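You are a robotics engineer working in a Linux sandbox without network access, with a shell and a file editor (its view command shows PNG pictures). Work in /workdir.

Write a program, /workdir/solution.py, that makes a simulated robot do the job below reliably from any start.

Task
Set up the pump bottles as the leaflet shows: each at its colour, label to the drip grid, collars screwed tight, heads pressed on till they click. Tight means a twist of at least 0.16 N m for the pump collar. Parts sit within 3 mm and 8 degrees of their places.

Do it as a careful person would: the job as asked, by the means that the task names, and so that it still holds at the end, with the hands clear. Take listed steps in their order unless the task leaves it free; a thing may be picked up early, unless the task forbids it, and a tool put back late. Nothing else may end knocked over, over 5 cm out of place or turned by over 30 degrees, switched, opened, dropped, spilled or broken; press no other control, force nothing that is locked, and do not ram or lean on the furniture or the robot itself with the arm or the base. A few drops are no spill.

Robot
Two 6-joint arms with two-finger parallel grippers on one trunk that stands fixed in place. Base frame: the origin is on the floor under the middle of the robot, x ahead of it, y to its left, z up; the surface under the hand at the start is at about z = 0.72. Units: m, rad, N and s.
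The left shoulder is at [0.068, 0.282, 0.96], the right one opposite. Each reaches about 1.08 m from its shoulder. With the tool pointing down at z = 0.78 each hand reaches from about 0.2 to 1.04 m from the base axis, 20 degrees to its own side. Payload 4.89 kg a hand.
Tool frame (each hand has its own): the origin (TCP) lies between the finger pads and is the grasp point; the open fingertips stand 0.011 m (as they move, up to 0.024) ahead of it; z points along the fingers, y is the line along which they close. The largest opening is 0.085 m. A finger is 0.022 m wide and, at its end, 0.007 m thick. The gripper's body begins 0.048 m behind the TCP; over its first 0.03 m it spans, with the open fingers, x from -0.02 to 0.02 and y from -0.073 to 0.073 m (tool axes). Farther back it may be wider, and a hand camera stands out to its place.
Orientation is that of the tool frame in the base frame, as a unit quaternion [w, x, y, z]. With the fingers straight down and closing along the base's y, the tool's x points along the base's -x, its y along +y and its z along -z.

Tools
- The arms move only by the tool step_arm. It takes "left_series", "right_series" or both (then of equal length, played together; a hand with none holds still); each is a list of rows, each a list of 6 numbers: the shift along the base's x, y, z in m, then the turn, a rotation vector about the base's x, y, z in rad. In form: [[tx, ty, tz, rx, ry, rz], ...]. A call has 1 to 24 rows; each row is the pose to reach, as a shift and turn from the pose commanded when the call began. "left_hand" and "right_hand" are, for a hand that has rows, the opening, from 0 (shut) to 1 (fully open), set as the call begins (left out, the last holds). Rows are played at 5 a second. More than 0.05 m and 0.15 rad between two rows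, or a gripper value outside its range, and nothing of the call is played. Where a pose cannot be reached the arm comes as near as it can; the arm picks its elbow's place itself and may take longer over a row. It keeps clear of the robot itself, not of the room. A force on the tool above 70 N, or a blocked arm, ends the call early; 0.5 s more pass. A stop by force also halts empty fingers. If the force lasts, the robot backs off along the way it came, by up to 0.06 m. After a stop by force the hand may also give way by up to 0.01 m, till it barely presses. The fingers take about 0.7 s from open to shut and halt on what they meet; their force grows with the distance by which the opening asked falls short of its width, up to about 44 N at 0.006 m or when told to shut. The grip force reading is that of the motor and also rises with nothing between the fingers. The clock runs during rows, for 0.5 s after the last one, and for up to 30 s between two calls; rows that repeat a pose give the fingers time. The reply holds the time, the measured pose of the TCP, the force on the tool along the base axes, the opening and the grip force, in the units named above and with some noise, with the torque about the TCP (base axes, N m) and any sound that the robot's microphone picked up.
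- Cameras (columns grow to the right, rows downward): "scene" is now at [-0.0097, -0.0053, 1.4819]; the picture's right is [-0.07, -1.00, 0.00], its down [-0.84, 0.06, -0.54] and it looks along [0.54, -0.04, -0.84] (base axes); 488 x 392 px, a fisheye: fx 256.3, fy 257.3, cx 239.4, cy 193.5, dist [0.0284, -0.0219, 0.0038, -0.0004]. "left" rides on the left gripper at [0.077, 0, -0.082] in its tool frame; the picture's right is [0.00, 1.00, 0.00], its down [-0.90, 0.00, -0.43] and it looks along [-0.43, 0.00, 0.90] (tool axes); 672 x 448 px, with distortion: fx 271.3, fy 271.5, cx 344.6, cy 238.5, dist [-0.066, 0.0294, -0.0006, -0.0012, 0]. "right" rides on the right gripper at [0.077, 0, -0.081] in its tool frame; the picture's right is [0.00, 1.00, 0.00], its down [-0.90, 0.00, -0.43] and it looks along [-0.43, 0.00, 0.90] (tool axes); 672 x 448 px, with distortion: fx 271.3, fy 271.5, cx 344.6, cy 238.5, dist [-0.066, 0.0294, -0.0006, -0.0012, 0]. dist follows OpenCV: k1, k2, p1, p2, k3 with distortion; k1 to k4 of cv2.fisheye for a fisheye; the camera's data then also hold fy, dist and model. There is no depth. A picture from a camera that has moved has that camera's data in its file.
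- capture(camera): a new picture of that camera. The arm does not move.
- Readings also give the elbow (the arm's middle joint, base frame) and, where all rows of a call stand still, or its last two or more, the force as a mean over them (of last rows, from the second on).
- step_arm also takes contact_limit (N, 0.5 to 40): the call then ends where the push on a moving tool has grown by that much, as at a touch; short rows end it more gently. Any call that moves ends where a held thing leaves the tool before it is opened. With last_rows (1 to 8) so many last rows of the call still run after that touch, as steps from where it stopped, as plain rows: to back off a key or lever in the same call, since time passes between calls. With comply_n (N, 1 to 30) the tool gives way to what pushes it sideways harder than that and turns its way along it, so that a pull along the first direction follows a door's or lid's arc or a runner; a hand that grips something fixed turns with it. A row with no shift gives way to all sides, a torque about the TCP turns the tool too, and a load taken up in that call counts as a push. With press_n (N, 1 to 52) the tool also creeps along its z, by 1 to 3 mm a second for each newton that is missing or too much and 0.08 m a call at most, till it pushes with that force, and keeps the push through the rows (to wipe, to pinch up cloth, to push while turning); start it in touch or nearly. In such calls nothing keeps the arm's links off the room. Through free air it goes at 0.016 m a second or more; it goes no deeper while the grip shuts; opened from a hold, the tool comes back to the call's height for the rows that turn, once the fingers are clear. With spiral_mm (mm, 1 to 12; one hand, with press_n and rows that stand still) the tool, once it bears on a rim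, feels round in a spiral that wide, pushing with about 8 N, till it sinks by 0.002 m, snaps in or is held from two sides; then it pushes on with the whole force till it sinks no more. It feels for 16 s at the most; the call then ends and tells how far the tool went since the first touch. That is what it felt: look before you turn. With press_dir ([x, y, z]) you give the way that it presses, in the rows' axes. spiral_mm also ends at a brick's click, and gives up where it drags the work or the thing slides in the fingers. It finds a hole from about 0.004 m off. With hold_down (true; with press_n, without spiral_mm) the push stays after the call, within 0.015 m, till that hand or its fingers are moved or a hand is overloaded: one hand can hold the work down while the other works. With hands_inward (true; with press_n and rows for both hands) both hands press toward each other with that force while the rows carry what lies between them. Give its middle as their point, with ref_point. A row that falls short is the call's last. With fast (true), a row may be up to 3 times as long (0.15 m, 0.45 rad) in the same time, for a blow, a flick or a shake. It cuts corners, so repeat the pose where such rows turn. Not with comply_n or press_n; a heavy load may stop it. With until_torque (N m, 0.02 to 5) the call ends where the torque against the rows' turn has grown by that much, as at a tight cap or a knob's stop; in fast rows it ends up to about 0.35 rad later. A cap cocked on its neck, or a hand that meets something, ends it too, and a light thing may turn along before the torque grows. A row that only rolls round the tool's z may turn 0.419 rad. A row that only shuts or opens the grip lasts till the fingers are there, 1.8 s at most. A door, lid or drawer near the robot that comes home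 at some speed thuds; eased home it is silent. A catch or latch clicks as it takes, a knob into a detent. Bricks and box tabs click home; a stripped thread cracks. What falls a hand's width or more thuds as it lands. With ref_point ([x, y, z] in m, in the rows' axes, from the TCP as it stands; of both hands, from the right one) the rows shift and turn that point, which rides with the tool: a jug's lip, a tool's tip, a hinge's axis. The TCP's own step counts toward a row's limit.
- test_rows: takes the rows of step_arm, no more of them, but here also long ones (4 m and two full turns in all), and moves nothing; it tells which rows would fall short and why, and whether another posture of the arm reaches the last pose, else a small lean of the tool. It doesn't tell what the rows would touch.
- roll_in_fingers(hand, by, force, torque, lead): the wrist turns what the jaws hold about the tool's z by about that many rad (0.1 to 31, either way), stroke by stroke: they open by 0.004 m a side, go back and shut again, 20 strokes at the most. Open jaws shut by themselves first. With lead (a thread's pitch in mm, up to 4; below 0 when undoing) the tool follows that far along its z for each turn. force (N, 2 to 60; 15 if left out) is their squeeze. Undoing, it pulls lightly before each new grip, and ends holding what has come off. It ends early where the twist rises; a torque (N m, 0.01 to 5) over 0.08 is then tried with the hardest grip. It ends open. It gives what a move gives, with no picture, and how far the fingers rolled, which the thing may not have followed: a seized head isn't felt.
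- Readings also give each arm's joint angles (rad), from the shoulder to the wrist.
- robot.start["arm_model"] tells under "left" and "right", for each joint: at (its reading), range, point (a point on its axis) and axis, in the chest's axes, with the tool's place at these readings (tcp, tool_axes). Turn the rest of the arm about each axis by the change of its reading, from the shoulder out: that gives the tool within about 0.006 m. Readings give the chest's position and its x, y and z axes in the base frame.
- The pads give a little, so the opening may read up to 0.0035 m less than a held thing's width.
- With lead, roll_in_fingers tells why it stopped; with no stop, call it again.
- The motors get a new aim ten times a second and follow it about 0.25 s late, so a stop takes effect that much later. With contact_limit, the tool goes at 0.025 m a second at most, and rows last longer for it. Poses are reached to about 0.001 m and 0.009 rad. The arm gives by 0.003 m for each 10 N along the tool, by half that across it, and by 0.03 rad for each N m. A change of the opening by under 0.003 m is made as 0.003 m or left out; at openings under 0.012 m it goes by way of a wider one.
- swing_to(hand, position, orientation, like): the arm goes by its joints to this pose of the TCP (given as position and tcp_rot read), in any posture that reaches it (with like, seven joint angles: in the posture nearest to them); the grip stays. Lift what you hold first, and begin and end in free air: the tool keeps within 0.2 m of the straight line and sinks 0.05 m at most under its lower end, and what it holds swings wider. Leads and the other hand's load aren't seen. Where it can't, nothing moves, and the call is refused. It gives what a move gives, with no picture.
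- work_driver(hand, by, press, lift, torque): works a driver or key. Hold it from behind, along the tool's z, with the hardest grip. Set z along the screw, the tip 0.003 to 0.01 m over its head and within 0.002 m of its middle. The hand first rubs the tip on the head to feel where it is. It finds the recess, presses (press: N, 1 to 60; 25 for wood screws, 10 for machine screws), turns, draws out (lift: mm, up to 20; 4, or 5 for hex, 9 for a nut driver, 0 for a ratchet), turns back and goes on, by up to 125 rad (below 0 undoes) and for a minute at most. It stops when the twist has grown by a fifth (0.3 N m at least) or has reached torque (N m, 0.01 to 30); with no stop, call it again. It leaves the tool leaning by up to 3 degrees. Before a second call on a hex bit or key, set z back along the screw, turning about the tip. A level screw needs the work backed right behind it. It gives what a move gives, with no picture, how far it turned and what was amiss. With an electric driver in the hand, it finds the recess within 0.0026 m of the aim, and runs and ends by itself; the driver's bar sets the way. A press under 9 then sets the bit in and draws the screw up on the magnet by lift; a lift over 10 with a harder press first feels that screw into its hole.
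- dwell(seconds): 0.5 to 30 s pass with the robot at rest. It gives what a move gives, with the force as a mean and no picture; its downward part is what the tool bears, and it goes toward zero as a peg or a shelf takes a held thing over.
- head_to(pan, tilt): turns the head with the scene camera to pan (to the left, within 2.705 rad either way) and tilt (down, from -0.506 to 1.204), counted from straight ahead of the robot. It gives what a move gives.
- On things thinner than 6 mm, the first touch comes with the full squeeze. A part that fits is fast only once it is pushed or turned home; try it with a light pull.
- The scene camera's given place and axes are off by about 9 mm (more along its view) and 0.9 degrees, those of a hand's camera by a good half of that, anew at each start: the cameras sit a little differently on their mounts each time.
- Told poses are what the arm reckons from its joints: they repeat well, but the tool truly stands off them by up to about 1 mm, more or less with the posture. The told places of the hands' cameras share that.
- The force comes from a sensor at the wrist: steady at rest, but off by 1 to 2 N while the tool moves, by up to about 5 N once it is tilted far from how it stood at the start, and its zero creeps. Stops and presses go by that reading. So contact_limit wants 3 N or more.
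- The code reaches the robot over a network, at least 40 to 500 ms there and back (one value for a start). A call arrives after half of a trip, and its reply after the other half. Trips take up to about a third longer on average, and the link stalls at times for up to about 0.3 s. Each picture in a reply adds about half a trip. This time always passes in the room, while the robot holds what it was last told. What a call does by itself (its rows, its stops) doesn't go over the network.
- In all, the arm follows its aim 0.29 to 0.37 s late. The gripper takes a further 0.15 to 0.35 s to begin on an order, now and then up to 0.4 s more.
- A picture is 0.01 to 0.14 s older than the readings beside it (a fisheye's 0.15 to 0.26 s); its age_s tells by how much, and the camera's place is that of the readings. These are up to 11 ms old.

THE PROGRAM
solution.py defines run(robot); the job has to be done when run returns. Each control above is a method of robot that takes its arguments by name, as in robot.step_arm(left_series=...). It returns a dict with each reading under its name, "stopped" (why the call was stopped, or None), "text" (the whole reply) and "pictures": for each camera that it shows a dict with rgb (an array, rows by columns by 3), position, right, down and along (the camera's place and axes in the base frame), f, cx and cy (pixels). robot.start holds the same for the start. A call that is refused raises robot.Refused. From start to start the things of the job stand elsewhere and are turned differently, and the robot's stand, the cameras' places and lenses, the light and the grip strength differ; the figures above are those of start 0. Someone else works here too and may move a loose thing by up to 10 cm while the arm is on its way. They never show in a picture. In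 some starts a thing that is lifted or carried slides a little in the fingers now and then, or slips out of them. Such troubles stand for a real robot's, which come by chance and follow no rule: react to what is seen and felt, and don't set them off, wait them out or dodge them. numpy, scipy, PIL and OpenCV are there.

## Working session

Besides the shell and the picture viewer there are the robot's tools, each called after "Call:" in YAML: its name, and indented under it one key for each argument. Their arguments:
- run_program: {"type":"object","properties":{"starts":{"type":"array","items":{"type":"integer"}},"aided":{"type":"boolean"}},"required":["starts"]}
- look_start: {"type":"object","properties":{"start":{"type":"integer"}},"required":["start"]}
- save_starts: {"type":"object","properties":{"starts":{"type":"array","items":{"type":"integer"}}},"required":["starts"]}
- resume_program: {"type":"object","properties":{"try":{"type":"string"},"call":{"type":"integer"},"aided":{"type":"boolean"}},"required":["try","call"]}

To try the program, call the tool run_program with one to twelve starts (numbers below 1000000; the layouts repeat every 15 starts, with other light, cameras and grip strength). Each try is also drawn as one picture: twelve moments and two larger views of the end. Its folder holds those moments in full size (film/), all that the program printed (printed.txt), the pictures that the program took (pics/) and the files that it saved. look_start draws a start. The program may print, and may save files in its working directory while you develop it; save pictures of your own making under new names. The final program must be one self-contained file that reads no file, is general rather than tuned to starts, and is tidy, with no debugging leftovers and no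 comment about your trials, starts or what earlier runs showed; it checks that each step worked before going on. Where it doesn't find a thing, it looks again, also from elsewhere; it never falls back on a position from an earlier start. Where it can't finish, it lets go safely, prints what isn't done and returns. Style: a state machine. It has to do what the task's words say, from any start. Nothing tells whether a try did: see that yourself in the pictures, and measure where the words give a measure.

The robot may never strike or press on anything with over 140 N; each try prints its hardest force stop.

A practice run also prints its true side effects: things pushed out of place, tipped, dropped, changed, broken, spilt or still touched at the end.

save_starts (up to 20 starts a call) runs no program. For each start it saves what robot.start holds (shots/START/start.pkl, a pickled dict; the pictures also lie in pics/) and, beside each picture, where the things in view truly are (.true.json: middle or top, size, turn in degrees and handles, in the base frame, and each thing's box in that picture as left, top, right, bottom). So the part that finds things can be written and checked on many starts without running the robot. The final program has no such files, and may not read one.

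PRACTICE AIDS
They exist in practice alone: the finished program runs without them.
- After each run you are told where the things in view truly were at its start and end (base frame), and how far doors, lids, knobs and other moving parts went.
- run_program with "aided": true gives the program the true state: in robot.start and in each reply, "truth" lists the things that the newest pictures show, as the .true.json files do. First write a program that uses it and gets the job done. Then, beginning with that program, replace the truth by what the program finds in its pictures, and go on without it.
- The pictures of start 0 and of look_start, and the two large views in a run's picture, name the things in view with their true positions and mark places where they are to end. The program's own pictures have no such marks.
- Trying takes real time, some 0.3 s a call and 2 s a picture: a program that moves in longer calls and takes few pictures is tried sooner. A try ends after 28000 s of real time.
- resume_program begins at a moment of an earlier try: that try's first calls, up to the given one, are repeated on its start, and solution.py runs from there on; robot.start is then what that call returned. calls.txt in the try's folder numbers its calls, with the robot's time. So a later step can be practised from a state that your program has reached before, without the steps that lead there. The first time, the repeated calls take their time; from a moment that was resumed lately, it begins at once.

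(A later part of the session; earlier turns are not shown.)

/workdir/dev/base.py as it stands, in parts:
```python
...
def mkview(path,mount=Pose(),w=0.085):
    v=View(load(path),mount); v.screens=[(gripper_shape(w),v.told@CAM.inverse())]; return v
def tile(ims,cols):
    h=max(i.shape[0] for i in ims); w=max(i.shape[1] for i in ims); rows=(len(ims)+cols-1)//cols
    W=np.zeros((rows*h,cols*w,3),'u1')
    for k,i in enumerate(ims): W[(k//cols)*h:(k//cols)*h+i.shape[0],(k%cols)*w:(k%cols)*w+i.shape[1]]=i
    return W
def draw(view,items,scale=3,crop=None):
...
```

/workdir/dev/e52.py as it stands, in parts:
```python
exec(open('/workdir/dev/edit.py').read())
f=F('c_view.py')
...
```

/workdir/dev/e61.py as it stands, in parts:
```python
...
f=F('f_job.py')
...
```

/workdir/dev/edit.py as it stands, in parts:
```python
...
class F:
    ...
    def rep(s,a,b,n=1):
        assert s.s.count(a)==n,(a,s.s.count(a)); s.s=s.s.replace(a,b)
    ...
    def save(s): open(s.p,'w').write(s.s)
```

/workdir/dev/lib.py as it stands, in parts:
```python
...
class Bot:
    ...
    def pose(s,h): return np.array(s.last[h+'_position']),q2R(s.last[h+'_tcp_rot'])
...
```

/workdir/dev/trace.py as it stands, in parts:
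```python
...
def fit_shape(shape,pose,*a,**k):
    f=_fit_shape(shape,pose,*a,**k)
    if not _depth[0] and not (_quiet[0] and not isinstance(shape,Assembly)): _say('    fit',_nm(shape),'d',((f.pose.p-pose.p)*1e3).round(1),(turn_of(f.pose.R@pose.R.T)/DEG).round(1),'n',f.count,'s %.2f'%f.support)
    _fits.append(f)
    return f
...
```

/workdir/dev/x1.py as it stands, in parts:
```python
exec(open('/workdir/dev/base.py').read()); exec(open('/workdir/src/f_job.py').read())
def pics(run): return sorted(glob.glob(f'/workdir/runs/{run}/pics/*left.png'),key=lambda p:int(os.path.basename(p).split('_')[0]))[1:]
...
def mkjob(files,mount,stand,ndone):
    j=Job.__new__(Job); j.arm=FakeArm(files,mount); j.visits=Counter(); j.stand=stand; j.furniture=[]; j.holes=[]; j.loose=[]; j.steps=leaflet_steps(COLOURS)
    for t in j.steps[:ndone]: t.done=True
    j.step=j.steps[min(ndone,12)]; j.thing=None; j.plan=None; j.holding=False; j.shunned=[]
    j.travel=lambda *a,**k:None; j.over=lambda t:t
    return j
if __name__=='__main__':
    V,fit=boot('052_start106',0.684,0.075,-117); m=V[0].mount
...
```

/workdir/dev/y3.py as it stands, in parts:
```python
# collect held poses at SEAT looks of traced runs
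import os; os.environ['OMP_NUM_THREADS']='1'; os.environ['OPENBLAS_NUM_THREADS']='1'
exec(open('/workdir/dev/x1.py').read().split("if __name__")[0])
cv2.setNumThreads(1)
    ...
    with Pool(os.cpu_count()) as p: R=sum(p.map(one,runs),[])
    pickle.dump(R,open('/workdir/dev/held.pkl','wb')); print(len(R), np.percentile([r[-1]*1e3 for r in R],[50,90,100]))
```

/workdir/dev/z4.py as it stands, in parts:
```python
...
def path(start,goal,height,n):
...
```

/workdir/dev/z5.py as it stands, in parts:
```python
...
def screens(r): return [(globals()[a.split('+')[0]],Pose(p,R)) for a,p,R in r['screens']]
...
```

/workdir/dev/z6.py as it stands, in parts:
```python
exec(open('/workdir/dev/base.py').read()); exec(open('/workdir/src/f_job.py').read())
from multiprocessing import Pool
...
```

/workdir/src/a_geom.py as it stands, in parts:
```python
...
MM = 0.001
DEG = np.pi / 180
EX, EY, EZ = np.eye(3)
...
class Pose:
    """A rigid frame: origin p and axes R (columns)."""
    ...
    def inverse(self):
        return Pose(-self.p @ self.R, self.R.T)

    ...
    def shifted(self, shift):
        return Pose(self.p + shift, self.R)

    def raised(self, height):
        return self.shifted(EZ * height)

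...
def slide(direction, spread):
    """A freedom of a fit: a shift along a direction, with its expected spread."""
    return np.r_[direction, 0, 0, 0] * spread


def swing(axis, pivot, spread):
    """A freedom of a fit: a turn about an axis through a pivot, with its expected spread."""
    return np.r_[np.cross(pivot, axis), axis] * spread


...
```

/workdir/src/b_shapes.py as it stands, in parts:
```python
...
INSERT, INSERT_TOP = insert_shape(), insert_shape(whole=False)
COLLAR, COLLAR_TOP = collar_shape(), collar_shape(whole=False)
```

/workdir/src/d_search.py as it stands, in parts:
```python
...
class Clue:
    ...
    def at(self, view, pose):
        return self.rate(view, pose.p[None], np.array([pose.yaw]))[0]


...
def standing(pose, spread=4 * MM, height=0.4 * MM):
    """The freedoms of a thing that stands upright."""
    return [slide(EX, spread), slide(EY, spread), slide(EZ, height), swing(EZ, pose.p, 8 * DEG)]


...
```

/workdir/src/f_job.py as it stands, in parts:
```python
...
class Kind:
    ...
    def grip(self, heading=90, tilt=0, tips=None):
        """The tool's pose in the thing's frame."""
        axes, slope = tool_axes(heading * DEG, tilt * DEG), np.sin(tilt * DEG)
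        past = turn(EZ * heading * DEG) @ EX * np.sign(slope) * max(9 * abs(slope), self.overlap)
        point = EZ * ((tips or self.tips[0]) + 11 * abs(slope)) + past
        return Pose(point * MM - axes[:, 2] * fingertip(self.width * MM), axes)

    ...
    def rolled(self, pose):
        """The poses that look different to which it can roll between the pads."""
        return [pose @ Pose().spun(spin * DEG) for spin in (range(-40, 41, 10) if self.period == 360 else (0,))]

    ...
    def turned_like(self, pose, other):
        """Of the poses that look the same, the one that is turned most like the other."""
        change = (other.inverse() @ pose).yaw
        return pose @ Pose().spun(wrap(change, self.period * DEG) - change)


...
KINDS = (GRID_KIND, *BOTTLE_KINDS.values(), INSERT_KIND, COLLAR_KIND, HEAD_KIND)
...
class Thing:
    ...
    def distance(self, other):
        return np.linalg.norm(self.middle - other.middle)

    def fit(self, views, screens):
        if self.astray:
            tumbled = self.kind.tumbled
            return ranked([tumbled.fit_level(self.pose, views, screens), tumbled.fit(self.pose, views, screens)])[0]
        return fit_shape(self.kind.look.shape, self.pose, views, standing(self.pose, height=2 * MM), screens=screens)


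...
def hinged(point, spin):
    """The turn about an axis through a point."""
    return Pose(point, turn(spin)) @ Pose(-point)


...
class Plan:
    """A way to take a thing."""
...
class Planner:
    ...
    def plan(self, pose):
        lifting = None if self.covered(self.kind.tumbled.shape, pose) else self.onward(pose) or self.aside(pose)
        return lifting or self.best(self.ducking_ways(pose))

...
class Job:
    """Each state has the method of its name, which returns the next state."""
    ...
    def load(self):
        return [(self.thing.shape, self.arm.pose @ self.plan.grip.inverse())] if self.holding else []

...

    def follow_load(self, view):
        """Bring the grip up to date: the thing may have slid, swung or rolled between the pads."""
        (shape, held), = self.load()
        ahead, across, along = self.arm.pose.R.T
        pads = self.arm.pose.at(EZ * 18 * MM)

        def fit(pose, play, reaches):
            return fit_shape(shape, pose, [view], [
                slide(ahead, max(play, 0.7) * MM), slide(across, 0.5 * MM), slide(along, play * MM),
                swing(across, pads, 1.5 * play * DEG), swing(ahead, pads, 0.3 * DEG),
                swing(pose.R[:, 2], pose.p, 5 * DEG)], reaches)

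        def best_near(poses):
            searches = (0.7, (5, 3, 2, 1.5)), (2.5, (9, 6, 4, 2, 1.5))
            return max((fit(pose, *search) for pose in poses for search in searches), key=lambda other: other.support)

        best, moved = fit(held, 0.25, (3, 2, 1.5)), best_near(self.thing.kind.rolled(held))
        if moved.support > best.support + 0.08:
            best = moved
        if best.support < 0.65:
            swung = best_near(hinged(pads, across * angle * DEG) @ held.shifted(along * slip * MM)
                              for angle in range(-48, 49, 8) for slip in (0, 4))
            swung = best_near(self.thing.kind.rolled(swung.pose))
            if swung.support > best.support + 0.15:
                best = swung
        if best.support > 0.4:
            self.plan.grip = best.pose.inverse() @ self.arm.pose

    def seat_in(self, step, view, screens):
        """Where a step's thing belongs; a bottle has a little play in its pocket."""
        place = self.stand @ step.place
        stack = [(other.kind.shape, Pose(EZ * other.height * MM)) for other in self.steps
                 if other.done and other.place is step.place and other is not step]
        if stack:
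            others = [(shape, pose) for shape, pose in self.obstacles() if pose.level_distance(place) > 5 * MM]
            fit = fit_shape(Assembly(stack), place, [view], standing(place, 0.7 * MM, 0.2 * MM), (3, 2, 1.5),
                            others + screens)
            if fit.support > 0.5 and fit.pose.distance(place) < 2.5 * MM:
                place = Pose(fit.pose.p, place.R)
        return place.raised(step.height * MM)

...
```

```bash
cd /workdir; cp -r src backup/src_070; python3 - <<'E'
exec(open('dev/edit.py').read()); f=F('f_job.py')
f.rep('''        (shape, held), = self.load()
        ahead, across, along = self.arm.pose.R.T
''','''        kind, held = self.thing.kind, self.arm.pose @ self.plan.grip.inverse()
        ahead, across, along = self.arm.pose.R.T
''')
f.rep('''            return fit_shape(shape, pose, [view], [
''','''            return fit_shape(kind.tumbled.shape, pose, [view], [
''')
f.rep('''        best, moved = fit(held, 0.25, (3, 2, 1.5)), best_near(self.thing.kind.rolled(held))
        if moved.support > best.support + 0.08:
            best = moved
        if best.support < 0.65:
            swung = best_near(hinged(pads, across * angle * DEG) @ held.shifted(along * slip * MM)
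                              for angle in range(-48, 49, 8) for slip in (0, 4))
            swung = best_near(self.thing.kind.rolled(swung.pose))
            if swung.support > best.support + 0.15:
                best = swung
        if best.support > 0.4:
''','''        best, moved = fit(held, 0.25, (3, 2, 1.5)), best_near(kind.rolled(held))
        if moved.support > best.support + 0.08:
            best = moved
        for angles, slips in (((0,), (-9, -6, -3, 3, 6, 9)), (range(-48, 49, 8), (-4, 0, 4))):
            if best.support < 0.7:
                moved = best_near(hinged(pads, across * angle * DEG) @ held.shifted(along * slip * MM)
                                  for angle in angles for slip in slips)
                moved = best_near(kind.rolled(moved.pose))
                if moved.support > max(best.support + 0.12, 0.65):
                    best = moved
        if best.support > 0.5:
''')
f.save()
E
grep -n "_TUMBLED = " -A2 src/d_search.py | head -20; grep -n "def bottle_tumbled" -A4 src/d_search.py
cat > dev/y4.py <<'E'
import os; os.environ['OMP_NUM_THREADS']='1'; os.environ['OPENBLAS_NUM_THREADS']='1'
exec(open('/workdir/dev/x1.py').read().split("if __name__")[0])
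cv2.setNumThreads(1)
R=pickle.load(open('/workdir/dev/held.pkl','rb'))
old=open('/workdir/backup/src_070/f_job.py').read(); a=old.index('    def follow_load'); b=old.index('    def seat_in')
import textwrap; exec(textwrap.dedent(old[a:b]).replace('follow_load','old_follow'))
def one(a):
    (run,f,k,mo,g,ld,_),perts=a; kind=KINDS[k]; g=Pose(*g)
    v=mkview(f,Pose(*mo),kind.width*MM); T=v.screens[0][1]; true=T@g.inverse(); out=[]
    for dz,ang in perts:
        held=hinged(T.at(EZ*18*MM),T.R[:,1]*ang*DEG)@true.raised(dz*MM); row=[]
        for fn in (old_follow,Job.follow_load):
            j=mkjob([],Pose(*mo),None,0); j.arm.pose=T; j.thing=Thing(kind,held); j.plan=Plan(0,held,held.inverse()@T,kind.width*MM); j.holding=True
            t=time.process_time(); fn(j,v); p=T@j.plan.grip.inverse(); p=kind.turned_like(p,true)
            row.append((*((p.p-true.p)*1e3),p.angle(true)/DEG,time.process_time()-t))
        out.append((run,os.path.basename(f),kind.name,dz,ang,row))
    return out
if __name__=='__main__':
    from multiprocessing import Pool
    ks=eval(sys.argv[1]); perts=eval(sys.argv[2]); st=int(sys.argv[3])
    with Pool(2) as p: O=sum(p.map(one,[(r,perts) for r in R if r[2] in ks][::st],1),[])
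    for name in sorted({o[2] for o in O}):
      for dz,ang in perts:
        A=np.array([o[5] for o in O if o[2]==name and o[3:5]==(dz,ang)])
        s=''
        for i in (0,1):
            lv=np.hypot(A[:,i,0],A[:,i,1]); bad=(lv>1.5)|(abs(A[:,i,2])>2.5)|(A[:,i,3]>4)
            s+=' | bad %d/%d level med %.2f max %.1f z max %.1f ang max %.1f t %.1f'%(bad.sum(),len(A),np.median(lv),lv.max(),abs(A[:,i,2]).max(),A[:,i,3].max(),A[:,i,4].max())
        print(name,dz,ang,s)
E
time python3 dev/y4.py "(5,)" "[(0,0),(-3,0),(-5,0),(-7,0),(3,0),(6,0),(0,12),(-3,-20)]" 2
```

```text
313:GRID_TUMBLED = Tumbled(GRID, "grey", 36 * MM, [(0, 0), (12, 0), (15, 90), (90, 90), (175, 0)],
314-                       (*BAR_SHIFTS, upturned(GRID)))
315:INSERT_TUMBLED = Tumbled(INSERT, "grey", 16 * MM, [(40, 0), (65, 0), (83, 0), (97, 0), (115, 0)], ())
316:COLLAR_TUMBLED = Tumbled(COLLAR, "grey", 28 * MM, [(0, 0), (90, 0), (180, 0)], (upturned(COLLAR),),
317-                         mirrors=True, support=0.6)
318:HEAD_TUMBLED = Tumbled(HEAD, "grey", 20 * MM, [(0, 0), (90, 16), (90, 164), (180, 0)], (upturned(HEAD),))
319-
320-
308:def bottle_tumbled(colour):
309-    end_for_end = Pose(EZ * 98.2 * MM, turn(EY * np.pi))
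310-    return Tumbled(BOTTLE, colour, 45 * MM, [(0, 0), (70, 0), (90, 0), (110, 0)], (*QUARTER_TURNS, end_for_end))
311-
312-
collar 0 0  | bad 0/18 level med 0.04 max 0.1 z max 0.0 ang max 0.1 t 0.0 | bad 0/18 level med 0.12 max 1.1 z max 1.1 ang max 0.7 t 0.1
collar -3 0  | bad 0/18 level med 0.64 max 1.5 z max 1.6 ang max 0.5 t 0.0 | bad 0/18 level med 0.27 max 1.0 z max 1.3 ang max 1.2 t 0.1
collar -5 0  | bad 8/18 level med 0.82 max 3.6 z max 5.0 ang max 16.8 t 1.0 | bad 0/18 level med 0.24 max 0.8 z max 0.8 ang max 1.2 t 0.4
collar -7 0  | bad 18/18 level med 1.94 max 7.7 z max 11.4 ang max 23.0 t 0.9 | bad 0/18 level med 0.23 max 1.1 z max 1.2 ang max 1.2 t 0.4
collar 3 0  | bad 0/18 level med 0.80 max 1.2 z max 1.3 ang max 1.8 t 0.0 | bad 0/18 level med 0.43 max 1.2 z max 1.4 ang max 1.1 t 0.1
collar 6 0  | bad 1/18 level med 0.57 max 1.7 z max 1.5 ang max 1.9 t 1.0 | bad 0/18 level med 0.37 max 1.2 z max 1.4 ang max 1.2 t 0.4
collar 0 12  | bad 4/18 level med 1.39 max 2.0 z max 1.6 ang max 3.1 t 0.9 | bad 0/18 level med 0.51 max 1.2 z max 1.1 ang max 1.5 t 0.1
collar -3 -20  | bad 1/18 level med 0.77 max 1.7 z max 1.6 ang max 1.4 t 0.9 | bad 0/18 level med 0.38 max 1.0 z max 1.1 ang max 2.4 t 2.0
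real	0m49.194s
user	1m34.759s
sys	0m0.231s
```

```bash
cd /workdir; cat > dev/y5.py <<'E'
exec(open('/workdir/dev/y4.py').read().split("def one")[0])
for (run,f,k,mo,g,ld,_) in R:
    if k!=5: continue
    kind=KINDS[k]; g=Pose(*g); v=mkview(f,Pose(*mo),kind.width*MM); T=v.screens[0][1]; true=T@g.inverse()
    ahead,across,along=T.R.T; pads=T.at(EZ*18*MM); s=run+' '+str(((true.p-T.p)@T.R*1e3).round(1))
    for shape in (COLLAR_TOP,COLLAR):
        for play,reaches in ((0.25,(3,2,1.5)),(0.7,(5,3,2,1.5)),(2.5,(9,6,4,2,1.5))):
            b=fit_shape(shape,true,[v],[slide(ahead, max(play, 0.7) * MM), slide(across, 0.5 * MM), slide(along, play * MM),
                swing(across, pads, 1.5 * play * DEG), swing(ahead, pads, 0.3 * DEG), swing(true.R[:, 2], true.p, 5 * DEG)], reaches)
            d=(b.pose.p-true.p)@T.R*1e3; s+=' | %.2f %4.1f %4.1f'%(b.support,d[0],d[2])
    print(s)
E
python3 dev/y5.py
```

```text
069_start136 [-0.6  0.5 26.4] | 0.91 -0.0  0.0 | 0.91  0.0  0.2 | 0.91  0.1  0.1 | 0.96  0.1  0.0 | 0.93  0.2 -0.0 | 0.91  0.5 -0.2
069_start136 [-0.6  0.4 26.3] | 0.90 -0.0  0.0 | 0.89  0.0  0.1 | 0.89  0.0  0.2 | 0.96  0.1 -0.0 | 0.95  0.2 -0.0 | 0.92  0.3 -0.1
069_start136 [-1.   0.4 26.4] | 0.83 -0.0  0.0 | 0.83  0.0 -0.0 | 0.84  0.1 -0.1 | 0.98  0.1 -0.0 | 0.94  0.3 -0.2 | 0.91  0.7 -0.7
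069_start137 [-0.9  0.4 24.5] | 0.81 -0.0  0.0 | 0.82  0.0 -0.0 | 0.86  0.2 -0.2 | 0.75  0.0 -0.0 | 0.78  0.1 -0.1 | 0.87  1.1 -1.0
069_start137 [ 0.1  0.3 26.4] | 0.87  0.0  0.0 | 0.87 -0.0  0.2 | 0.87 -0.5  0.6 | 0.92  0.0  0.0 | 0.91  0.0  0.1 | 0.91  0.0  0.1
069_start137 [ 1.9  0.4 28. ] | 0.91 -0.2  0.0 | 0.92 -0.0  0.1 | 0.92 -0.2  0.4 | 0.95 -0.0  0.0 | 0.91  0.1  0.0 | 0.90  0.2  0.0
069_start138 [-1.   0.3 25.7] | 0.91  0.0  0.0 | 0.92  0.0  0.1 | 0.91 -0.1  0.3 | 0.95  0.1 -0.0 | 0.93  0.1 -0.1 | 0.94  0.3 -0.4
069_start138 [-1.3  0.6 26.3] | 0.88 -0.1  0.0 | 0.89 -0.0  0.0 | 0.87 -0.1  0.1 | 0.92  0.2 -0.0 | 0.92  0.3 -0.2 | 0.94  0.8 -0.8
069_start138 [-0.3  0.4 26.6] | 0.87 -0.0  0.0 | 0.87 -0.0  0.0 | 0.87 -0.5  0.5 | 0.90 -0.0 -0.0 | 0.89 -0.1 -0.0 | 0.91 -0.1  0.0
069_start139 [-0.8  0.4 26.7] | 0.86  0.0  0.0 | 0.86  0.1 -0.0 | 0.84  0.4 -0.3 | 0.91  0.1 -0.0 | 0.90  0.2 -0.1 | 0.90  0.5 -0.4
069_start139 [-1.3  0.2 26.4] | 0.94 -0.1  0.0 | 0.93 -0.0 -0.0 | 0.86  0.3 -0.3 | 0.93  0.0 -0.0 | 0.94  0.1 -0.1 | 0.85  0.4 -0.4
069_start139 [-1.6  0.3 26.4] | 0.85  0.0 -0.1 | 0.85  0.0 -0.2 | 0.84  0.5 -0.7 | 0.85  0.0 -0.1 | 0.86  0.1 -0.3 | 0.89  1.0 -1.2
069_start140 [-0.6  0.  26.7] | 0.76 -0.1  0.0 | 0.78 -0.0  0.1 | 0.78  0.1 -0.0 | 0.87  0.1 -0.0 | 0.83  0.2 -0.1 | 0.82  0.4 -0.3
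069_start140 [-1.4  0.  25.9] | 0.82 -0.0  0.0 | 0.82  0.1 -0.0 | 0.83  0.4 -0.4 | 0.90  0.1 -0.0 | 0.85  0.1 -0.1 | 0.84  0.3 -0.2
069_start140 [-0.1 -0.2 26.7] | 0.69  0.0  0.0 | 0.76  0.1  0.0 | 0.76  0.5 -0.4 | 0.83  0.1 -0.0 | 0.85  0.0  0.0 | 0.82 -0.1  0.1
069_start141 [-1.6  0.  26.7] | 0.92  0.0  0.0 | 0.90  0.0  0.0 | 0.94  0.2 -0.1 | 0.95  0.1 -0.0 | 0.96  0.2 -0.1 | 0.96  0.6 -0.6
069_start141 [-0.3 -0.3 25.8] | 0.90 -0.0  0.0 | 0.90 -0.0  0.2 | 0.91 -0.3  0.5 | 0.94  0.1  0.0 | 0.93  0.1  0.0 | 0.93  0.2 -0.1
069_start141 [-0.8 -0.1 25.9] | 0.85 -0.0  0.0 | 0.90  0.1  0.3 | 0.88  0.1  0.4 | 0.98  0.2  0.0 | 0.98  0.2  0.1 | 0.93  0.3  0.2
069_start142 [-0.3  0.3 26.5] | 0.85  0.0  0.0 | 0.85  0.0  0.1 | 0.85  0.1  0.0 | 0.90  0.1 -0.0 | 0.90  0.2 -0.1 | 0.91  0.3 -0.2
069_start142 [ 0.1  0.4 26.2] | 0.81 -0.0  0.0 | 0.83  0.1  0.2 | 0.81  0.1  0.2 | 0.86  0.0 -0.0 | 0.86  0.0  0.0 | 0.87  0.0  0.1
069_start142 [-0.3  0.4 26.1] | 0.88 -0.1  0.0 | 0.88 -0.1  0.3 | 0.86 -0.2  0.5 | 0.87 -0.1  0.0 | 0.90 -0.1  0.2 | 0.89 -0.3  0.5
069_start143 [ 4.6  0.3 16.4] | 0.91  0.1  0.0 | 0.87  0.1  0.2 | 0.86  0.2  0.1 | 0.91  0.2  0.0 | 0.87  0.2  0.0 | 0.87  0.4 -0.3
069_start143 [ 3.7  0.6 16.2] | 0.82  0.0 -0.0 | 0.83  0.1 -0.1 | 0.81  0.4 -0.4 | 0.89  0.1 -0.1 | 0.91  0.2 -0.2 | 0.95  0.4 -0.5
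069_start143 [ 4.1  0.5 16.9] | 0.93 -0.1  0.0 | 0.89 -0.0  0.1 | 0.83  0.3 -0.1 | 0.93  0.1  0.0 | 0.94  0.1 -0.0 | 0.91  0.2 -0.1
069_start144 [-0.1  0.1 26.9] | 0.90 -0.1  0.0 | 0.88 -0.1  0.1 | 0.89 -0.3  0.3 | 0.90 -0.2  0.0 | 0.90 -0.2  0.0 | 0.92 -0.3  0.2
069_start144 [-0.8  0.3 26.5] | 0.94 -0.1  0.0 | 0.95 -0.0  0.1 | 0.94 -0.1  0.1 | 0.98  0.1 -0.0 | 0.98  0.2 -0.1 | 0.97  0.4 -0.4
069_start144 [-0.8  0.2 26.9] | 0.85 -0.0  0.0 | 0.84  0.0  0.0 | 0.81  0.2 -0.1 | 0.87  0.1 -0.0 | 0.90  0.2 -0.1 | 0.88  0.7 -0.6
069_start145 [-1.3 -0.3 26.5] | 0.86  0.0  0.0 | 0.90  0.0  0.1 | 0.90  0.2  0.1 | 0.84  0.4 -0.0 | 0.92  0.3  0.0 | 0.94  1.2 -0.9
069_start145 [-1.1 -0.3 26.7] | 0.81 -0.0 -0.0 | 0.83 -0.0 -0.1 | 0.81  0.1 -0.2 | 0.77 -0.0 -0.0 | 0.85  0.1 -0.2 | 0.87  1.1 -1.1
069_start145 [-1.2 -0.3 26.3] | 0.88  0.0  0.0 | 0.88  0.0 -0.0 | 0.88  0.3 -0.3 | 0.89  0.1 -0.0 | 0.93  0.3 -0.3 | 0.90  1.0 -1.1
069_start146 [-0.5 -0.  26.7] | 0.82 -0.0  0.0 | 0.83  0.0 -0.0 | 0.83  0.1 -0.1 | 0.90  0.1 -0.0 | 0.90  0.3 -0.2 | 0.90  0.7 -0.7
069_start146 [-0.3  0.1 26.4] | 0.83 -0.0 -0.0 | 0.85 -0.0 -0.0 | 0.85 -0.2  0.1 | 0.88  0.1 -0.1 | 0.92  0.2 -0.2 | 0.88  0.5 -0.5
069_start146 [ 0.1 -0.1 26. ] | 0.92  0.0  0.0 | 0.91  0.0  0.1 | 0.90 -0.2  0.3 | 0.94  0.1  0.0 | 0.94  0.1  0.0 | 0.94  0.1  0.0
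069_start147 [-0.5  0.  26. ] | 0.83 -0.0  0.0 | 0.89  0.1  0.2 | 0.88  0.1  0.3 | 0.90  0.4  0.0 | 0.94  0.4 -0.0 | 0.91  0.7 -0.5
069_start147 [ 0.2 -0.1 26.7] | 0.86 -0.0  0.0 | 0.91  0.1  0.2 | 0.90  0.2  0.2 | 0.96  0.2  0.0 | 0.94  0.2  0.1 | 0.93  0.3  0.1
069_start147 [ 0.3 -0.1 26.2] | 0.85 -0.0  0.0 | 0.84  0.0  0.1 | 0.83  0.1  0.2 | 0.92  0.1 -0.0 | 0.90  0.2 -0.0 | 0.89  0.4 -0.2
```

```bash
cd /workdir; python3 - <<'E'
s=open('src/f_job.py').read()
a=s.index('    def follow_load'); b=s.index('    def seat_in')
s=s[:a]+'''    def follow_load(self, view):
        """Bring the grip up to date: the thing may have slid, swung or rolled between the pads."""
        kind, ((shape, held),) = self.thing.kind, self.load()
        ahead, across, along = self.arm.pose.R.T
        pads = self.arm.pose.at(EZ * 18 * MM)

        def fit(part, pose, play, reaches):
            return fit_shape(part, pose, [view], [
                slide(ahead, max(play, 0.7) * MM), slide(across, 0.5 * MM), slide(along, play * MM),
                swing(across, pads, 1.5 * play * DEG), swing(ahead, pads, 0.3 * DEG),
                swing(pose.R[:, 2], pose.p, 5 * DEG)], reaches)

        def best_near(part, poses):
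            searches = (0.7, (5, 3, 2, 1.5)), (2.5, (9, 6, 4, 2, 1.5))
            fits = (fit(part, pose, *search) for pose in poses for search in searches)
            return max(fits, key=lambda other: other.support)

        best, moved = fit(shape, held, 0.25, (3, 2, 1.5)), best_near(shape, kind.rolled(held))
        if moved.support > best.support + 0.08:
            best = moved
        for angles, slips in (((0,), (-9, -6, -3, 3, 6, 9)), (range(-48, 49, 8), (-4, 0, 4))):
            if best.support < 0.7:
                poses = (hinged(pads, across * angle * DEG) @ held.shifted(along * slip * MM)
                         for angle in angles for slip in slips)
                moved = best_near(shape, kind.rolled(best_near(kind.tumbled.shape, poses).pose))
                if moved.support > max(best.support + 0.12, 0.65):
                    best = moved
        if best.support > 0.5:
            self.plan.grip = best.pose.inverse() @ self.arm.pose

'''+s[b:]
open('src/f_job.py','w').write(s)
E
time python3 dev/y4.py "(5,)" "[(0,0),(-3,0),(-5,0),(-7,0),(3,0),(6,0),(0,12),(-3,-20)]" 2;  time python3 dev/y4.py "(0,1,2,3,4,6)" "[(0,0),(-5,0),(-8,0),(5,0),(8,0),(0,14)]" 3
```

```text
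collar 0 0  | bad 0/18 level med 0.04 max 0.1 z max 0.0 ang max 0.1 t 0.0 | bad 0/18 level med 0.04 max 0.1 z max 0.0 ang max 0.1 t 1.9
collar -3 0  | bad 0/18 level med 0.64 max 1.5 z max 1.6 ang max 0.5 t 0.0 | bad 0/18 level med 0.64 max 1.5 z max 1.6 ang max 0.5 t 0.0
collar -5 0  | bad 8/18 level med 0.82 max 3.6 z max 5.0 ang max 16.8 t 0.9 | bad 0/18 level med 0.73 max 1.2 z max 1.4 ang max 0.9 t 0.3
collar -7 0  | bad 18/18 level med 1.94 max 7.7 z max 11.4 ang max 23.0 t 0.9 | bad 0/18 level med 0.27 max 0.8 z max 0.8 ang max 1.1 t 0.3
collar 3 0  | bad 0/18 level med 0.80 max 1.2 z max 1.3 ang max 1.8 t 0.0 | bad 0/18 level med 0.80 max 1.2 z max 1.3 ang max 1.8 t 0.0
collar 6 0  | bad 1/18 level med 0.57 max 1.7 z max 1.5 ang max 1.9 t 0.9 | bad 1/18 level med 0.31 max 1.7 z max 1.5 ang max 1.9 t 0.3
collar 0 12  | bad 4/18 level med 1.39 max 2.0 z max 1.6 ang max 3.1 t 0.8 | bad 3/18 level med 1.39 max 2.0 z max 1.6 ang max 3.1 t 0.3
collar -3 -20  | bad 1/18 level med 0.77 max 1.7 z max 1.6 ang max 1.4 t 0.9 | bad 0/18 level med 0.38 max 0.8 z max 0.9 ang max 1.0 t 2.0
drip grid 0 0  | bad 0/4 level med 0.08 max 0.3 z max 0.1 ang max 0.2 t 0.1 | bad 0/4 level med 0.08 max 0.3 z max 0.1 ang max 0.2 t 0.1
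drip grid -5 0  | bad 4/4 level med 1.01 max 1.5 z max 5.2 ang max 3.4 t 1.8 | bad 0/4 level med 0.17 max 0.4 z max 0.5 ang max 0.3 t 0.5
drip grid -8 0  | bad 4/4 level med 0.00 max 1.3 z max 8.0 ang max 0.7 t 1.8 | bad 0/4 level med 0.17 max 0.4 z max 0.5 ang max 0.3 t 0.5
drip grid 5 0  | bad 0/4 level med 0.18 max 0.3 z max 0.5 ang max 0.3 t 1.8 | bad 0/4 level med 0.17 max 0.3 z max 0.4 ang max 0.2 t 0.5
drip grid 8 0  | bad 4/4 level med 3.56 max 5.2 z max 10.5 ang max 49.0 t 1.9 | bad 0/4 level med 0.17 max 0.3 z max 0.4 ang max 0.2 t 0.5
drip grid 0 14  | bad 0/4 level med 0.17 max 0.3 z max 0.4 ang max 0.2 t 1.7 | bad 0/4 level med 0.17 max 0.3 z max 0.4 ang max 0.2 t 2.8
head 0 0  | bad 0/12 level med 0.05 max 0.1 z max 0.0 ang max 0.2 t 0.3 | bad 0/12 level med 0.05 max 0.1 z max 0.0 ang max 0.2 t 0.3
head -5 0  | bad 0/12 level med 0.54 max 1.1 z max 1.2 ang max 1.2 t 0.3 | bad 0/12 level med 0.54 max 1.1 z max 1.2 ang max 1.2 t 0.3
head -8 0  | bad 1/12 level med 1.00 max 1.5 z max 1.9 ang max 1.8 t 0.3 | bad 1/12 level med 1.00 max 1.5 z max 1.9 ang max 1.8 t 0.3
head 5 0  | bad 1/12 level med 0.28 max 2.3 z max 4.4 ang max 2.5 t 0.3 | bad 1/12 level med 0.28 max 2.3 z max 4.4 ang max 2.5 t 0.4
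head 8 0  | bad 5/12 level med 0.34 max 3.0 z max 5.6 ang max 8.6 t 1.7 | bad 1/12 level med 0.25 max 3.0 z max 5.4 ang max 3.9 t 0.9
head 0 14  | bad 11/12 level med 1.01 max 1.7 z max 1.7 ang max 14.0 t 1.6 | bad 9/12 level med 0.61 max 1.7 z max 1.7 ang max 14.0 t 2.5
insert 0 0  | bad 0/12 level med 0.07 max 0.2 z max 0.0 ang max 0.2 t 1.6 | bad 1/12 level med 0.07 max 2.4 z max 6.6 ang max 1.6 t 0.5
insert -5 0  | bad 2/12 level med 1.02 max 1.5 z max 2.2 ang max 0.6 t 1.6 | bad 2/12 level med 1.02 max 1.5 z max 2.2 ang max 0.6 t 2.8
insert -8 0  | bad 10/12 level med 1.94 max 2.7 z max 8.0 ang max 1.1 t 1.6 | bad 10/12 level med 1.94 max 2.7 z max 8.0 ang max 1.1 t 2.9
insert 5 0  | bad 12/12 level med 1.12 max 1.7 z max 6.2 ang max 2.1 t 0.1 | bad 12/12 level med 1.12 max 1.7 z max 6.2 ang max 2.1 t 0.1
insert 8 0  | bad 12/12 level med 2.40 max 2.9 z max 8.0 ang max 1.3 t 0.1 | bad 12/12 level med 2.40 max 2.9 z max 8.0 ang max 1.3 t 0.1
insert 0 14  | bad 1/12 level med 0.60 max 1.1 z max 1.7 ang max 12.4 t 1.8 | bad 2/12 level med 0.67 max 1.7 z max 4.5 ang max 6.2 t 3.1
orange bottle 0 0  | bad 0/4 level med 0.10 max 0.2 z max 0.0 ang max 0.1 t 0.5 | bad 0/4 level med 0.10 max 0.2 z max 0.0 ang max 0.1 t 0.5
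orange bottle -5 0  | bad 1/4 level med 0.17 max 1.6 z max 4.3 ang max 0.7 t 2.3 | bad 0/4 level med 0.14 max 0.2 z max 1.0 ang max 0.5 t 1.3
orange bottle -8 0  | bad 4/4 level med 0.14 max 0.3 z max 8.1 ang max 0.3 t 2.4 | bad 0/4 level med 0.13 max 0.2 z max 0.7 ang max 0.4 t 1.3
orange bottle 5 0  | bad 1/4 level med 0.61 max 1.1 z max 2.6 ang max 0.9 t 2.4 | bad 1/4 level med 0.12 max 1.1 z max 2.6 ang max 0.3 t 1.3
orange bottle 8 0  | bad 1/4 level med 0.19 max 3.8 z max 8.0 ang max 3.5 t 2.6 | bad 0/4 level med 0.17 max 0.2 z max 0.9 ang max 0.5 t 1.3
orange bottle 0 14  | bad 0/4 level med 0.14 max 0.2 z max 0.9 ang max 0.5 t 2.4 | bad 0/4 level med 0.14 max 0.2 z max 0.9 ang max 0.5 t 3.9
purple bottle 0 0  | bad 0/4 level med 0.11 max 0.2 z max 0.1 ang max 0.2 t 0.6 | bad 0/4 level med 0.11 max 0.2 z max 0.1 ang max 0.2 t 0.5
purple bottle -5 0  | bad 2/4 level med 0.15 max 2.9 z max 5.1 ang max 2.2 t 2.6 | bad 0/4 level med 0.15 max 0.2 z max 0.7 ang max 0.5 t 1.4
purple bottle -8 0  | bad 4/4 level med 0.22 max 4.5 z max 9.9 ang max 2.7 t 2.5 | bad 1/4 level med 0.14 max 0.2 z max 8.2 ang max 0.4 t 4.2
purple bottle 5 0  | bad 0/4 level med 0.65 max 1.3 z max 2.4 ang max 1.1 t 2.6 | bad 0/4 level med 0.17 max 0.2 z max 0.6 ang max 0.4 t 1.4
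purple bottle 8 0  | bad 2/4 level med 0.28 max 4.0 z max 8.0 ang max 3.4 t 2.6 | bad 0/4 level med 0.17 max 0.2 z max 0.6 ang max 0.4 t 1.4
purple bottle 0 14  | bad 0/4 level med 0.17 max 0.2 z max 0.5 ang max 0.4 t 2.5 | bad 0/4 level med 0.17 max 0.2 z max 0.5 ang max 0.4 t 4.0
teal bottle 0 0  | bad 0/4 level med 0.08 max 0.3 z max 0.1 ang max 0.2 t 0.6 | bad 0/4 level med 0.08 max 0.3 z max 0.1 ang max 0.2 t 0.5
teal bottle -5 0  | bad 2/4 level med 1.04 max 2.0 z max 4.7 ang max 1.5 t 2.4 | bad 0/4 level med 0.16 max 0.3 z max 0.8 ang max 0.5 t 1.3
teal bottle -8 0  | bad 4/4 level med 3.24 max 5.0 z max 11.0 ang max 2.7 t 2.3 | bad 0/4 level med 0.11 max 0.4 z max 0.3 ang max 0.4 t 1.3
teal bottle 5 0  | bad 0/4 level med 0.09 max 0.4 z max 0.3 ang max 0.5 t 2.3 | bad 0/4 level med 0.08 max 0.4 z max 0.3 ang max 0.5 t 1.2
teal bottle 8 0  | bad 1/4 level med 0.25 max 0.4 z max 8.1 ang max 0.3 t 2.5 | bad 0/4 level med 0.11 max 0.4 z max 0.3 ang max 0.5 t 1.4
teal bottle 0 14  | bad 0/4 level med 0.12 max 0.4 z max 0.5 ang max 0.5 t 2.4 | bad 0/4 level med 0.12 max 0.4 z max 0.5 ang max 0.5 t 3.9
real	0m55.829s
user	1m49.571s
sys	0m0.131s

real	3m44.234s
user	7m18.193s
sys	0m0.338s
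```

```bash
cd /workdir; cat > dev/y6.py <<'E'
exec(open('/workdir/dev/y4.py').read().split("def one")[0])
ims=[]
for r in R:
    (run,f,k,mo,g,ld,_)=r
    if k!=4: continue
    kind=KINDS[k]; g=Pose(*g); v=mkview(f,Pose(*mo),kind.width*MM); T=v.screens[0][1]; true=T@g.inverse()
    j=mkjob([],Pose(*mo),None,0); j.arm.pose=T; j.thing=Thing(kind,true); j.plan=Plan(0,true,g,kind.width*MM); j.holding=True
    j.follow_load(v); p=T@j.plan.grip.inverse()
    s=[fit_shape(INSERT,q,[v],standing(q,0.1*MM,0.1*MM),(1.5,)).support for q in (true,p)]
    print(run,os.path.basename(f),((true.p-T.p)@T.R*1e3).round(1),((p.p-true.p)@T.R*1e3).round(1),np.round(s,2),ld[-22:])
    if p.distance(true)>1*MM: ims+=[draw(v,[(INSERT,q)],3,(280,90,410,380)) for q in (true,p)]
cv2.imwrite('/workdir/dev/m3.png',tile(ims,4)[...,::-1])
E
python3 dev/y6.py
```

```text
069_start136 130_left.png [ 0.6  0.4 28.8] [-0. -0.  0.] [0.9  0.93] 36 firm 0.92 best 0.93
069_start136 151_left.png [ 0.8  0.3 28.3] [-0.1  0.   0. ] [0.9 0.9] 36 firm 0.92 best 0.92
069_start136 172_left.png [ 0.6  0.3 28.1] [0.2 0.  0. ] [0.87 0.94] 36 firm 0.95 best 0.95
069_start137 168_left.png [ 0.5  0.3 28.8] [-0. -0. -0.] [0.87 0.87] 32 firm 0.86 best 0.87
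069_start137 188_left.png [ 0.7  0.4 28.1] [ 0.  -0.1  0. ] [0.92 0.92] 32 firm 0.92 best 0.94
069_start137 208_left.png [ 1.2  0.4 28.3] [ 0. -0. -0.] [0.95 0.94] 35 firm 0.95 best 0.95
069_start138 126_left.png [-0.6  0.3 28.8] [-0.  0. -0.] [0.93 0.94] 36 firm 0.93 best 0.93
069_start138 147_left.png [-0.5  0.3 28.8] [-0.  0. -0.] [0.92 0.93] 36 firm 0.93 best 0.93
069_start138 167_left.png [ 0.8  0.3 28.9] [ 0.1 -0.   0. ] [0.89 0.88] 40 firm 0.86 best 0.91
069_start139 130_left.png [ 0.2  0.3 28.7] [ 0. -0. -0.] [0.9  0.89] 39 firm 0.88 best 0.88
069_start139 150_left.png [-0.2  0.2 28.8] [-0.  0. -0.] [0.88 0.87] 37 firm 0.88 best 0.88
069_start139 171_left.png [-0.4  0.1 29. ] [-0.1  0.1 -0. ] [0.8  0.79] 37 firm 0.79 best 0.81
069_start140 129_left.png [-0.3 -0.2 29.2] [-0.1  0.  -0. ] [0.78 0.79] 37 firm 0.82 best 0.82
069_start140 149_left.png [ 0.1  0.2 28.2] [ 2.3 -0.5 -6.6] [0.54 0.81] 37 firm 0.61 best 0.67
069_start140 171_left.png [ 0.  -0.  26.4] [-0.  0. -0.] [0.77 0.73] 38 firm 0.67 best 0.75
069_start141 126_left.png [-0.5 -0.3 28.9] [-0.  0. -0.] [0.82 0.82] 33 firm 0.84 best 0.87
069_start141 146_left.png [-0.  -0.2 28.8] [-0. -0. -0.] [0.94 0.95] 33 firm 0.95 best 0.95
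069_start141 166_left.png [ 0.2 -0.1 29.4] [-0.1 -0.   0. ] [0.9  0.92] 35 firm 0.95 best 0.95
069_start142 128_left.png [ 0.8  0.2 29. ] [-0.  0.  0.] [0.89 0.9 ] 39 firm 0.89 best 0.89
069_start142 148_left.png [ 0.3  0.2 28.6] [ 0.  0. -0.] [0.86 0.86] 38 firm 0.86 best 0.86
069_start142 168_left.png [ 1.2  0.2 28.8] [0.1 0.  0. ] [0.94 0.95] 40 firm 0.90 best 0.90
069_start143 143_left.png [ 4.3  0.3 19.6] [-0.  0. -0.] [0.86 0.86] 36 firm 0.87 best 0.87
069_start143 163_left.png [ 5.   0.3 18.8] [ 0.  0. -0.] [0.88 0.88] 36 firm 0.86 best 0.86
069_start143 183_left.png [ 3.7  0.3 19.4] [-0.  0.  0.] [0.82 0.81] 36 firm 0.80 best 0.81
069_start144 136_left.png [-0.3  0.1 29.1] [ 0.  0. -0.] [0.86 0.86] 38 firm 0.88 best 0.88
069_start144 156_left.png [ 0.1  0.2 28.3] [0. 0. 0.] [0.94 0.94] 39 firm 0.94 best 0.94
069_start144 178_left.png [ 0.1  0.4 28.9] [ 0.1 -0.1  0. ] [0.87 0.9 ] 39 firm 0.90 best 0.91
069_start145 144_left.png [-0.1 -0.3 28.9] [-0.  0. -0.] [0.9 0.9] 35 firm 0.91 best 0.96
069_start145 164_left.png [ 0.4 -0.3 28.7] [ 0.  0. -0.] [0.95 0.94] 39 firm 0.94 best 0.94
069_start145 184_left.png [-0.5 -0.3 29.2] [-0.  0. -0.] [0.89 0.89] 36 firm 0.90 best 0.91
069_start146 127_left.png [ 0.1 -0.  28.6] [-0.1 -0.   0. ] [0.9 0.9] 38 firm 0.91 best 0.91
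069_start146 147_left.png [-0.3 -0.  28.7] [-0.1 -0.   0. ] [0.85 0.86] 38 firm 0.86 best 0.86
069_start146 167_left.png [ 0.5  0.  28.6] [-0.  0.  0.] [0.89 0.89] 38 firm 0.84 best 0.90
069_start147 126_left.png [ 0.2  0.  28.7] [-0.1  0.  -0. ] [0.92 0.93] 37 firm 0.92 best 0.92
069_start147 147_left.png [ 0.6 -0.  28.3] [ 0. -0.  0.] [0.88 0.9 ] 36 firm 0.92 best 0.93
069_start147 167_left.png [ 0.6 -0.  28.6] [ 0. -0. -0.] [0.92 0.93] 36 firm 0.93 best 0.93
```

View /workdir/dev/m3.png

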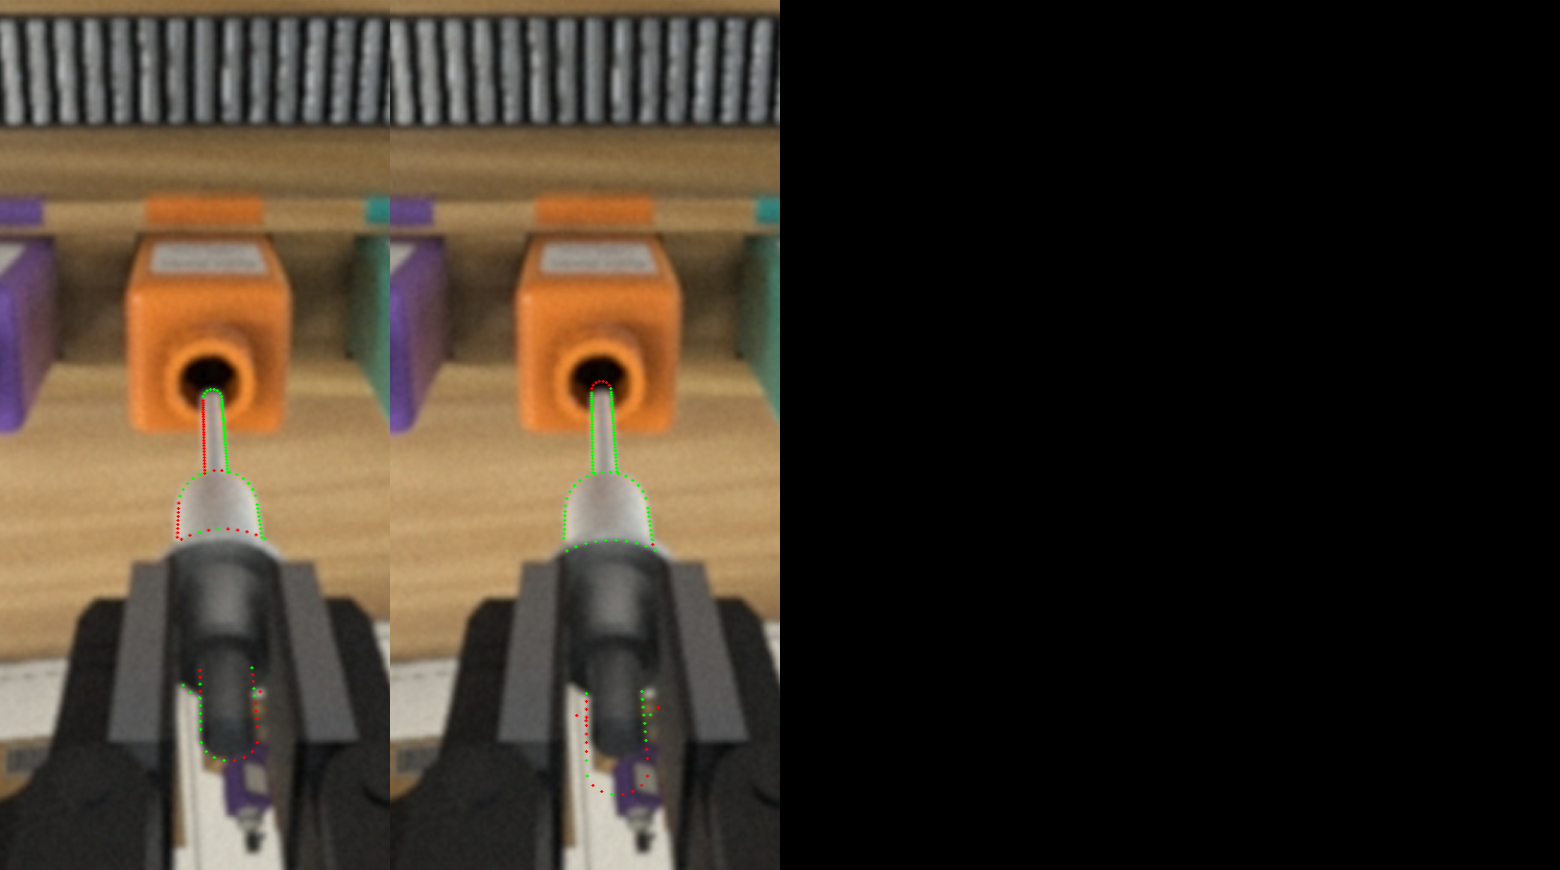

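```bash
cd /workdir; grep -n "insert in the" -A14 runs/069_start140/trace.txt | grep -A14 -E "CARRY|SEAT" | cut -c1-200 | sed -n 25,90p
```

```text
253-  #120 look
254-    load INSERT d [ 0.6 -0.2 -0.4] [-0.  -0.6 -0. ] n 137 firm 0.58 best 0.76
255-    fit STAND+5 d [ 0.  -0.5 -0.2] [0.  0.  0.1] n 1341 s 0.77
256:SEAT 1 insert in the orange bottle
257-  #121 t310 r7  conta=8 [723.2  75.5 968.5] j-0.63 F [1.0, 0.7, -0.5] Tz 0.01 o14.0 
258-  #122 look
259-    load INSERT d [ 0.   0.1 -0. ] [-0.2  0.   0. ] n 137 firm 0.61 best 0.67
260-    fit STAND+5 d [ 0.1 -0.1  0.1] [0.  0.  0.1] n 1310 s 0.72
261-    find STAND+5 0.9s [703.8 101.  720.2] y-143.1 l0.0 n1310 s0.72
262-    fit BOTTLE+0 d [ 0. -0.  0.] [ 0.   0.  -0.4] n 212 s 0.96
263-  #123 t315 r4   [724.5  74.8 961.4] j-0.62 F [-0.2, -0.1, -1.2] Tz 0.01 o14.0 
264-  #124 t320 r21  conta=4 [724.4  74.7 880.5] j-0.62 F [0.8, -0.3, -0.4] Tz 0.01 o14.0 
265-  #125 t322 r12  conta=4 [724.1  74.6 874.9] j-0.62 F [0.8, -0.1, 1.1] Tz 0.01 o14.0 stopped in row 10 : touch; the commanded pose now lies on the row's line, as far along as the tool got
266-  #126 t324 r3   [724.4  74.8 876. ] j-0.62 F [0.8, -0.1, -0.3] Tz 0.02 o14.0 
267-  #127 t326 r1 o=23  [724.4  74.8 876. ] j-0.62 F [0.9, -0.1, -0.1] Tz 0.02 o23.1 
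268:VERIFY 1 insert in the orange bottle
269-  #128 t327 r3   [724.1  74.2 915.2] j-0.62 F [0.1, 0.4, -0.7] Tz 0.01 o23.1 
270-  #129 t329 r5 o=85  [723.   74.3 925.9] j-0.62 F [0.5, -0.6, -0.2] Tz -0.01 o85.1 
--
290:CARRY 1 insert in the purple bottle
291-  #138 t350 r13   [ 662.5   30.4 1014.7] j-0.54 F [0.3, -1.2, -0.5] Tz 0.01 o14.0 
292-  #139 look
293-    load INSERT d [ 0.2 -0.2 -2.2] [ 0.1  2.6 -0.5] n 137 firm 0.55 best 0.78
294-    fit STAND+6 d [ 0.2 -0.2 -0.1] [0.  0.  0.1] n 1342 s 0.70
295-    find STAND+6 1.1s [703.6 101.2 720.2] y-143.2 l0.0 n1342 s0.70
296:SEAT 1 insert in the purple bottle
297-  #140 t355 r7  conta=8 [662.7  31.7 966.9] j-0.56 F [0.4, -0.5, -0.5] Tz 0.01 o14.0 
298-  #141 look
299-    load INSERT d [ 0.  0. -0.] [-0.  0.  0.] n 138 firm 0.67 best 0.75
300-    fit STAND+6 d [-0.1  0.  -0. ] [ 0.  0. -0.] n 1306 s 0.69
301-    find STAND+6 1.1s [703.5 101.2 720.2] y-143.2 l0.0 n1306 s0.69
302-    fit BOTTLE+0 d [-0.  -0.1 -0. ] [ 0.   0.  -0.5] n 212 s 0.89
303-  #142 t358 r4   [662.1  31.5 959.6] j-0.56 F [0.7, 0.7, -0.4] Tz 0.00 o14.0 
304-  #143 t363 r21  conta=4 [662.3  31.5 878.6] j-0.56 F [-0.2, 0.5, 0.2] Tz 0.01 o14.0 
305-  #144 t366 r12  conta=4 [662.4  31.7 875.5] j-0.56 F [0.2, 0.3, 1.0] Tz 0.00 o14.0 stopped in row 7 : touch; the commanded pose now lies on the row's line, as far along as the tool got
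306-  #145 t367 r1 o=23  [662.4  31.8 875.5] j-0.56 F [-0.2, 0.4, 0.2] Tz 0.01 o23.1 
307:VERIFY 1 insert in the purple bottle
308-  #146 t369 r3   [661.4  32.6 915.6] j-0.56 F [0.0, 0.4, -0.4] Tz 0.00 o23.1 
309-  #147 t370 r5 o=85  [661.7  30.2 926. ] j-0.55 F [1.0, 0.6, -0.9] Tz 0.01 o84.7 
310-  #148 look
--
329-CARRY 1 collar tight on the teal bottle
```

```bash
cd /workdir; grep -h "^SEAT [2-9]\|^SEAT 1[0-2]" runs/0[4-6]*/trace.txt | awk '{print $2,$3}' | sort -n | uniq -c; grep -l "^SEAT 4" runs/0[4-6]*/trace.txt; sed -n 8,22p src/b_shapes.py
```

```text
     11 2 collar
      4 2 drip
      2 2 head
      2 2 insert
      1 2 purple
      1 2 teal
      1 3 collar
      1 3 head
      1 3 insert
      1 4 head
      1 4 insert
      1 5 head
      1 5 insert
      1 6 head
      1 6 insert
      1 7 head
      1 7 insert
      1 8 head
      1 8 insert
      1 9 head
      1 9 insert
      1 10 head
      1 10 insert
      1 11 head
      1 11 insert
      1 12 head
      1 12 insert
runs/045_start17/trace.txt
runs/045_start21/trace.txt
TRAY_Z = TABLE_Z + 4 * MM
RACK_Z = TABLE_Z + 93 * MM
POCKET_X = (-75.0, 0.0, 75.0)
POCKET_Y = 32.15
GRID_Y = -43.0
STAND_FLOOR = 12.0
STAND_TOP = 40.0
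BAR_PITCH = 9.31
BOTTLE_HEIGHT = 114.0
COLLAR_SEAT, THREAD_START = 102.0, 110.8
HEAD_SEAT, STEM_TOP = 136.0, 145.0
THREAD_LEAD = 3 * MM / (2 * np.pi)
RACK_SPAN = 130.0
COLOURS = ("teal", "orange", "purple")
```

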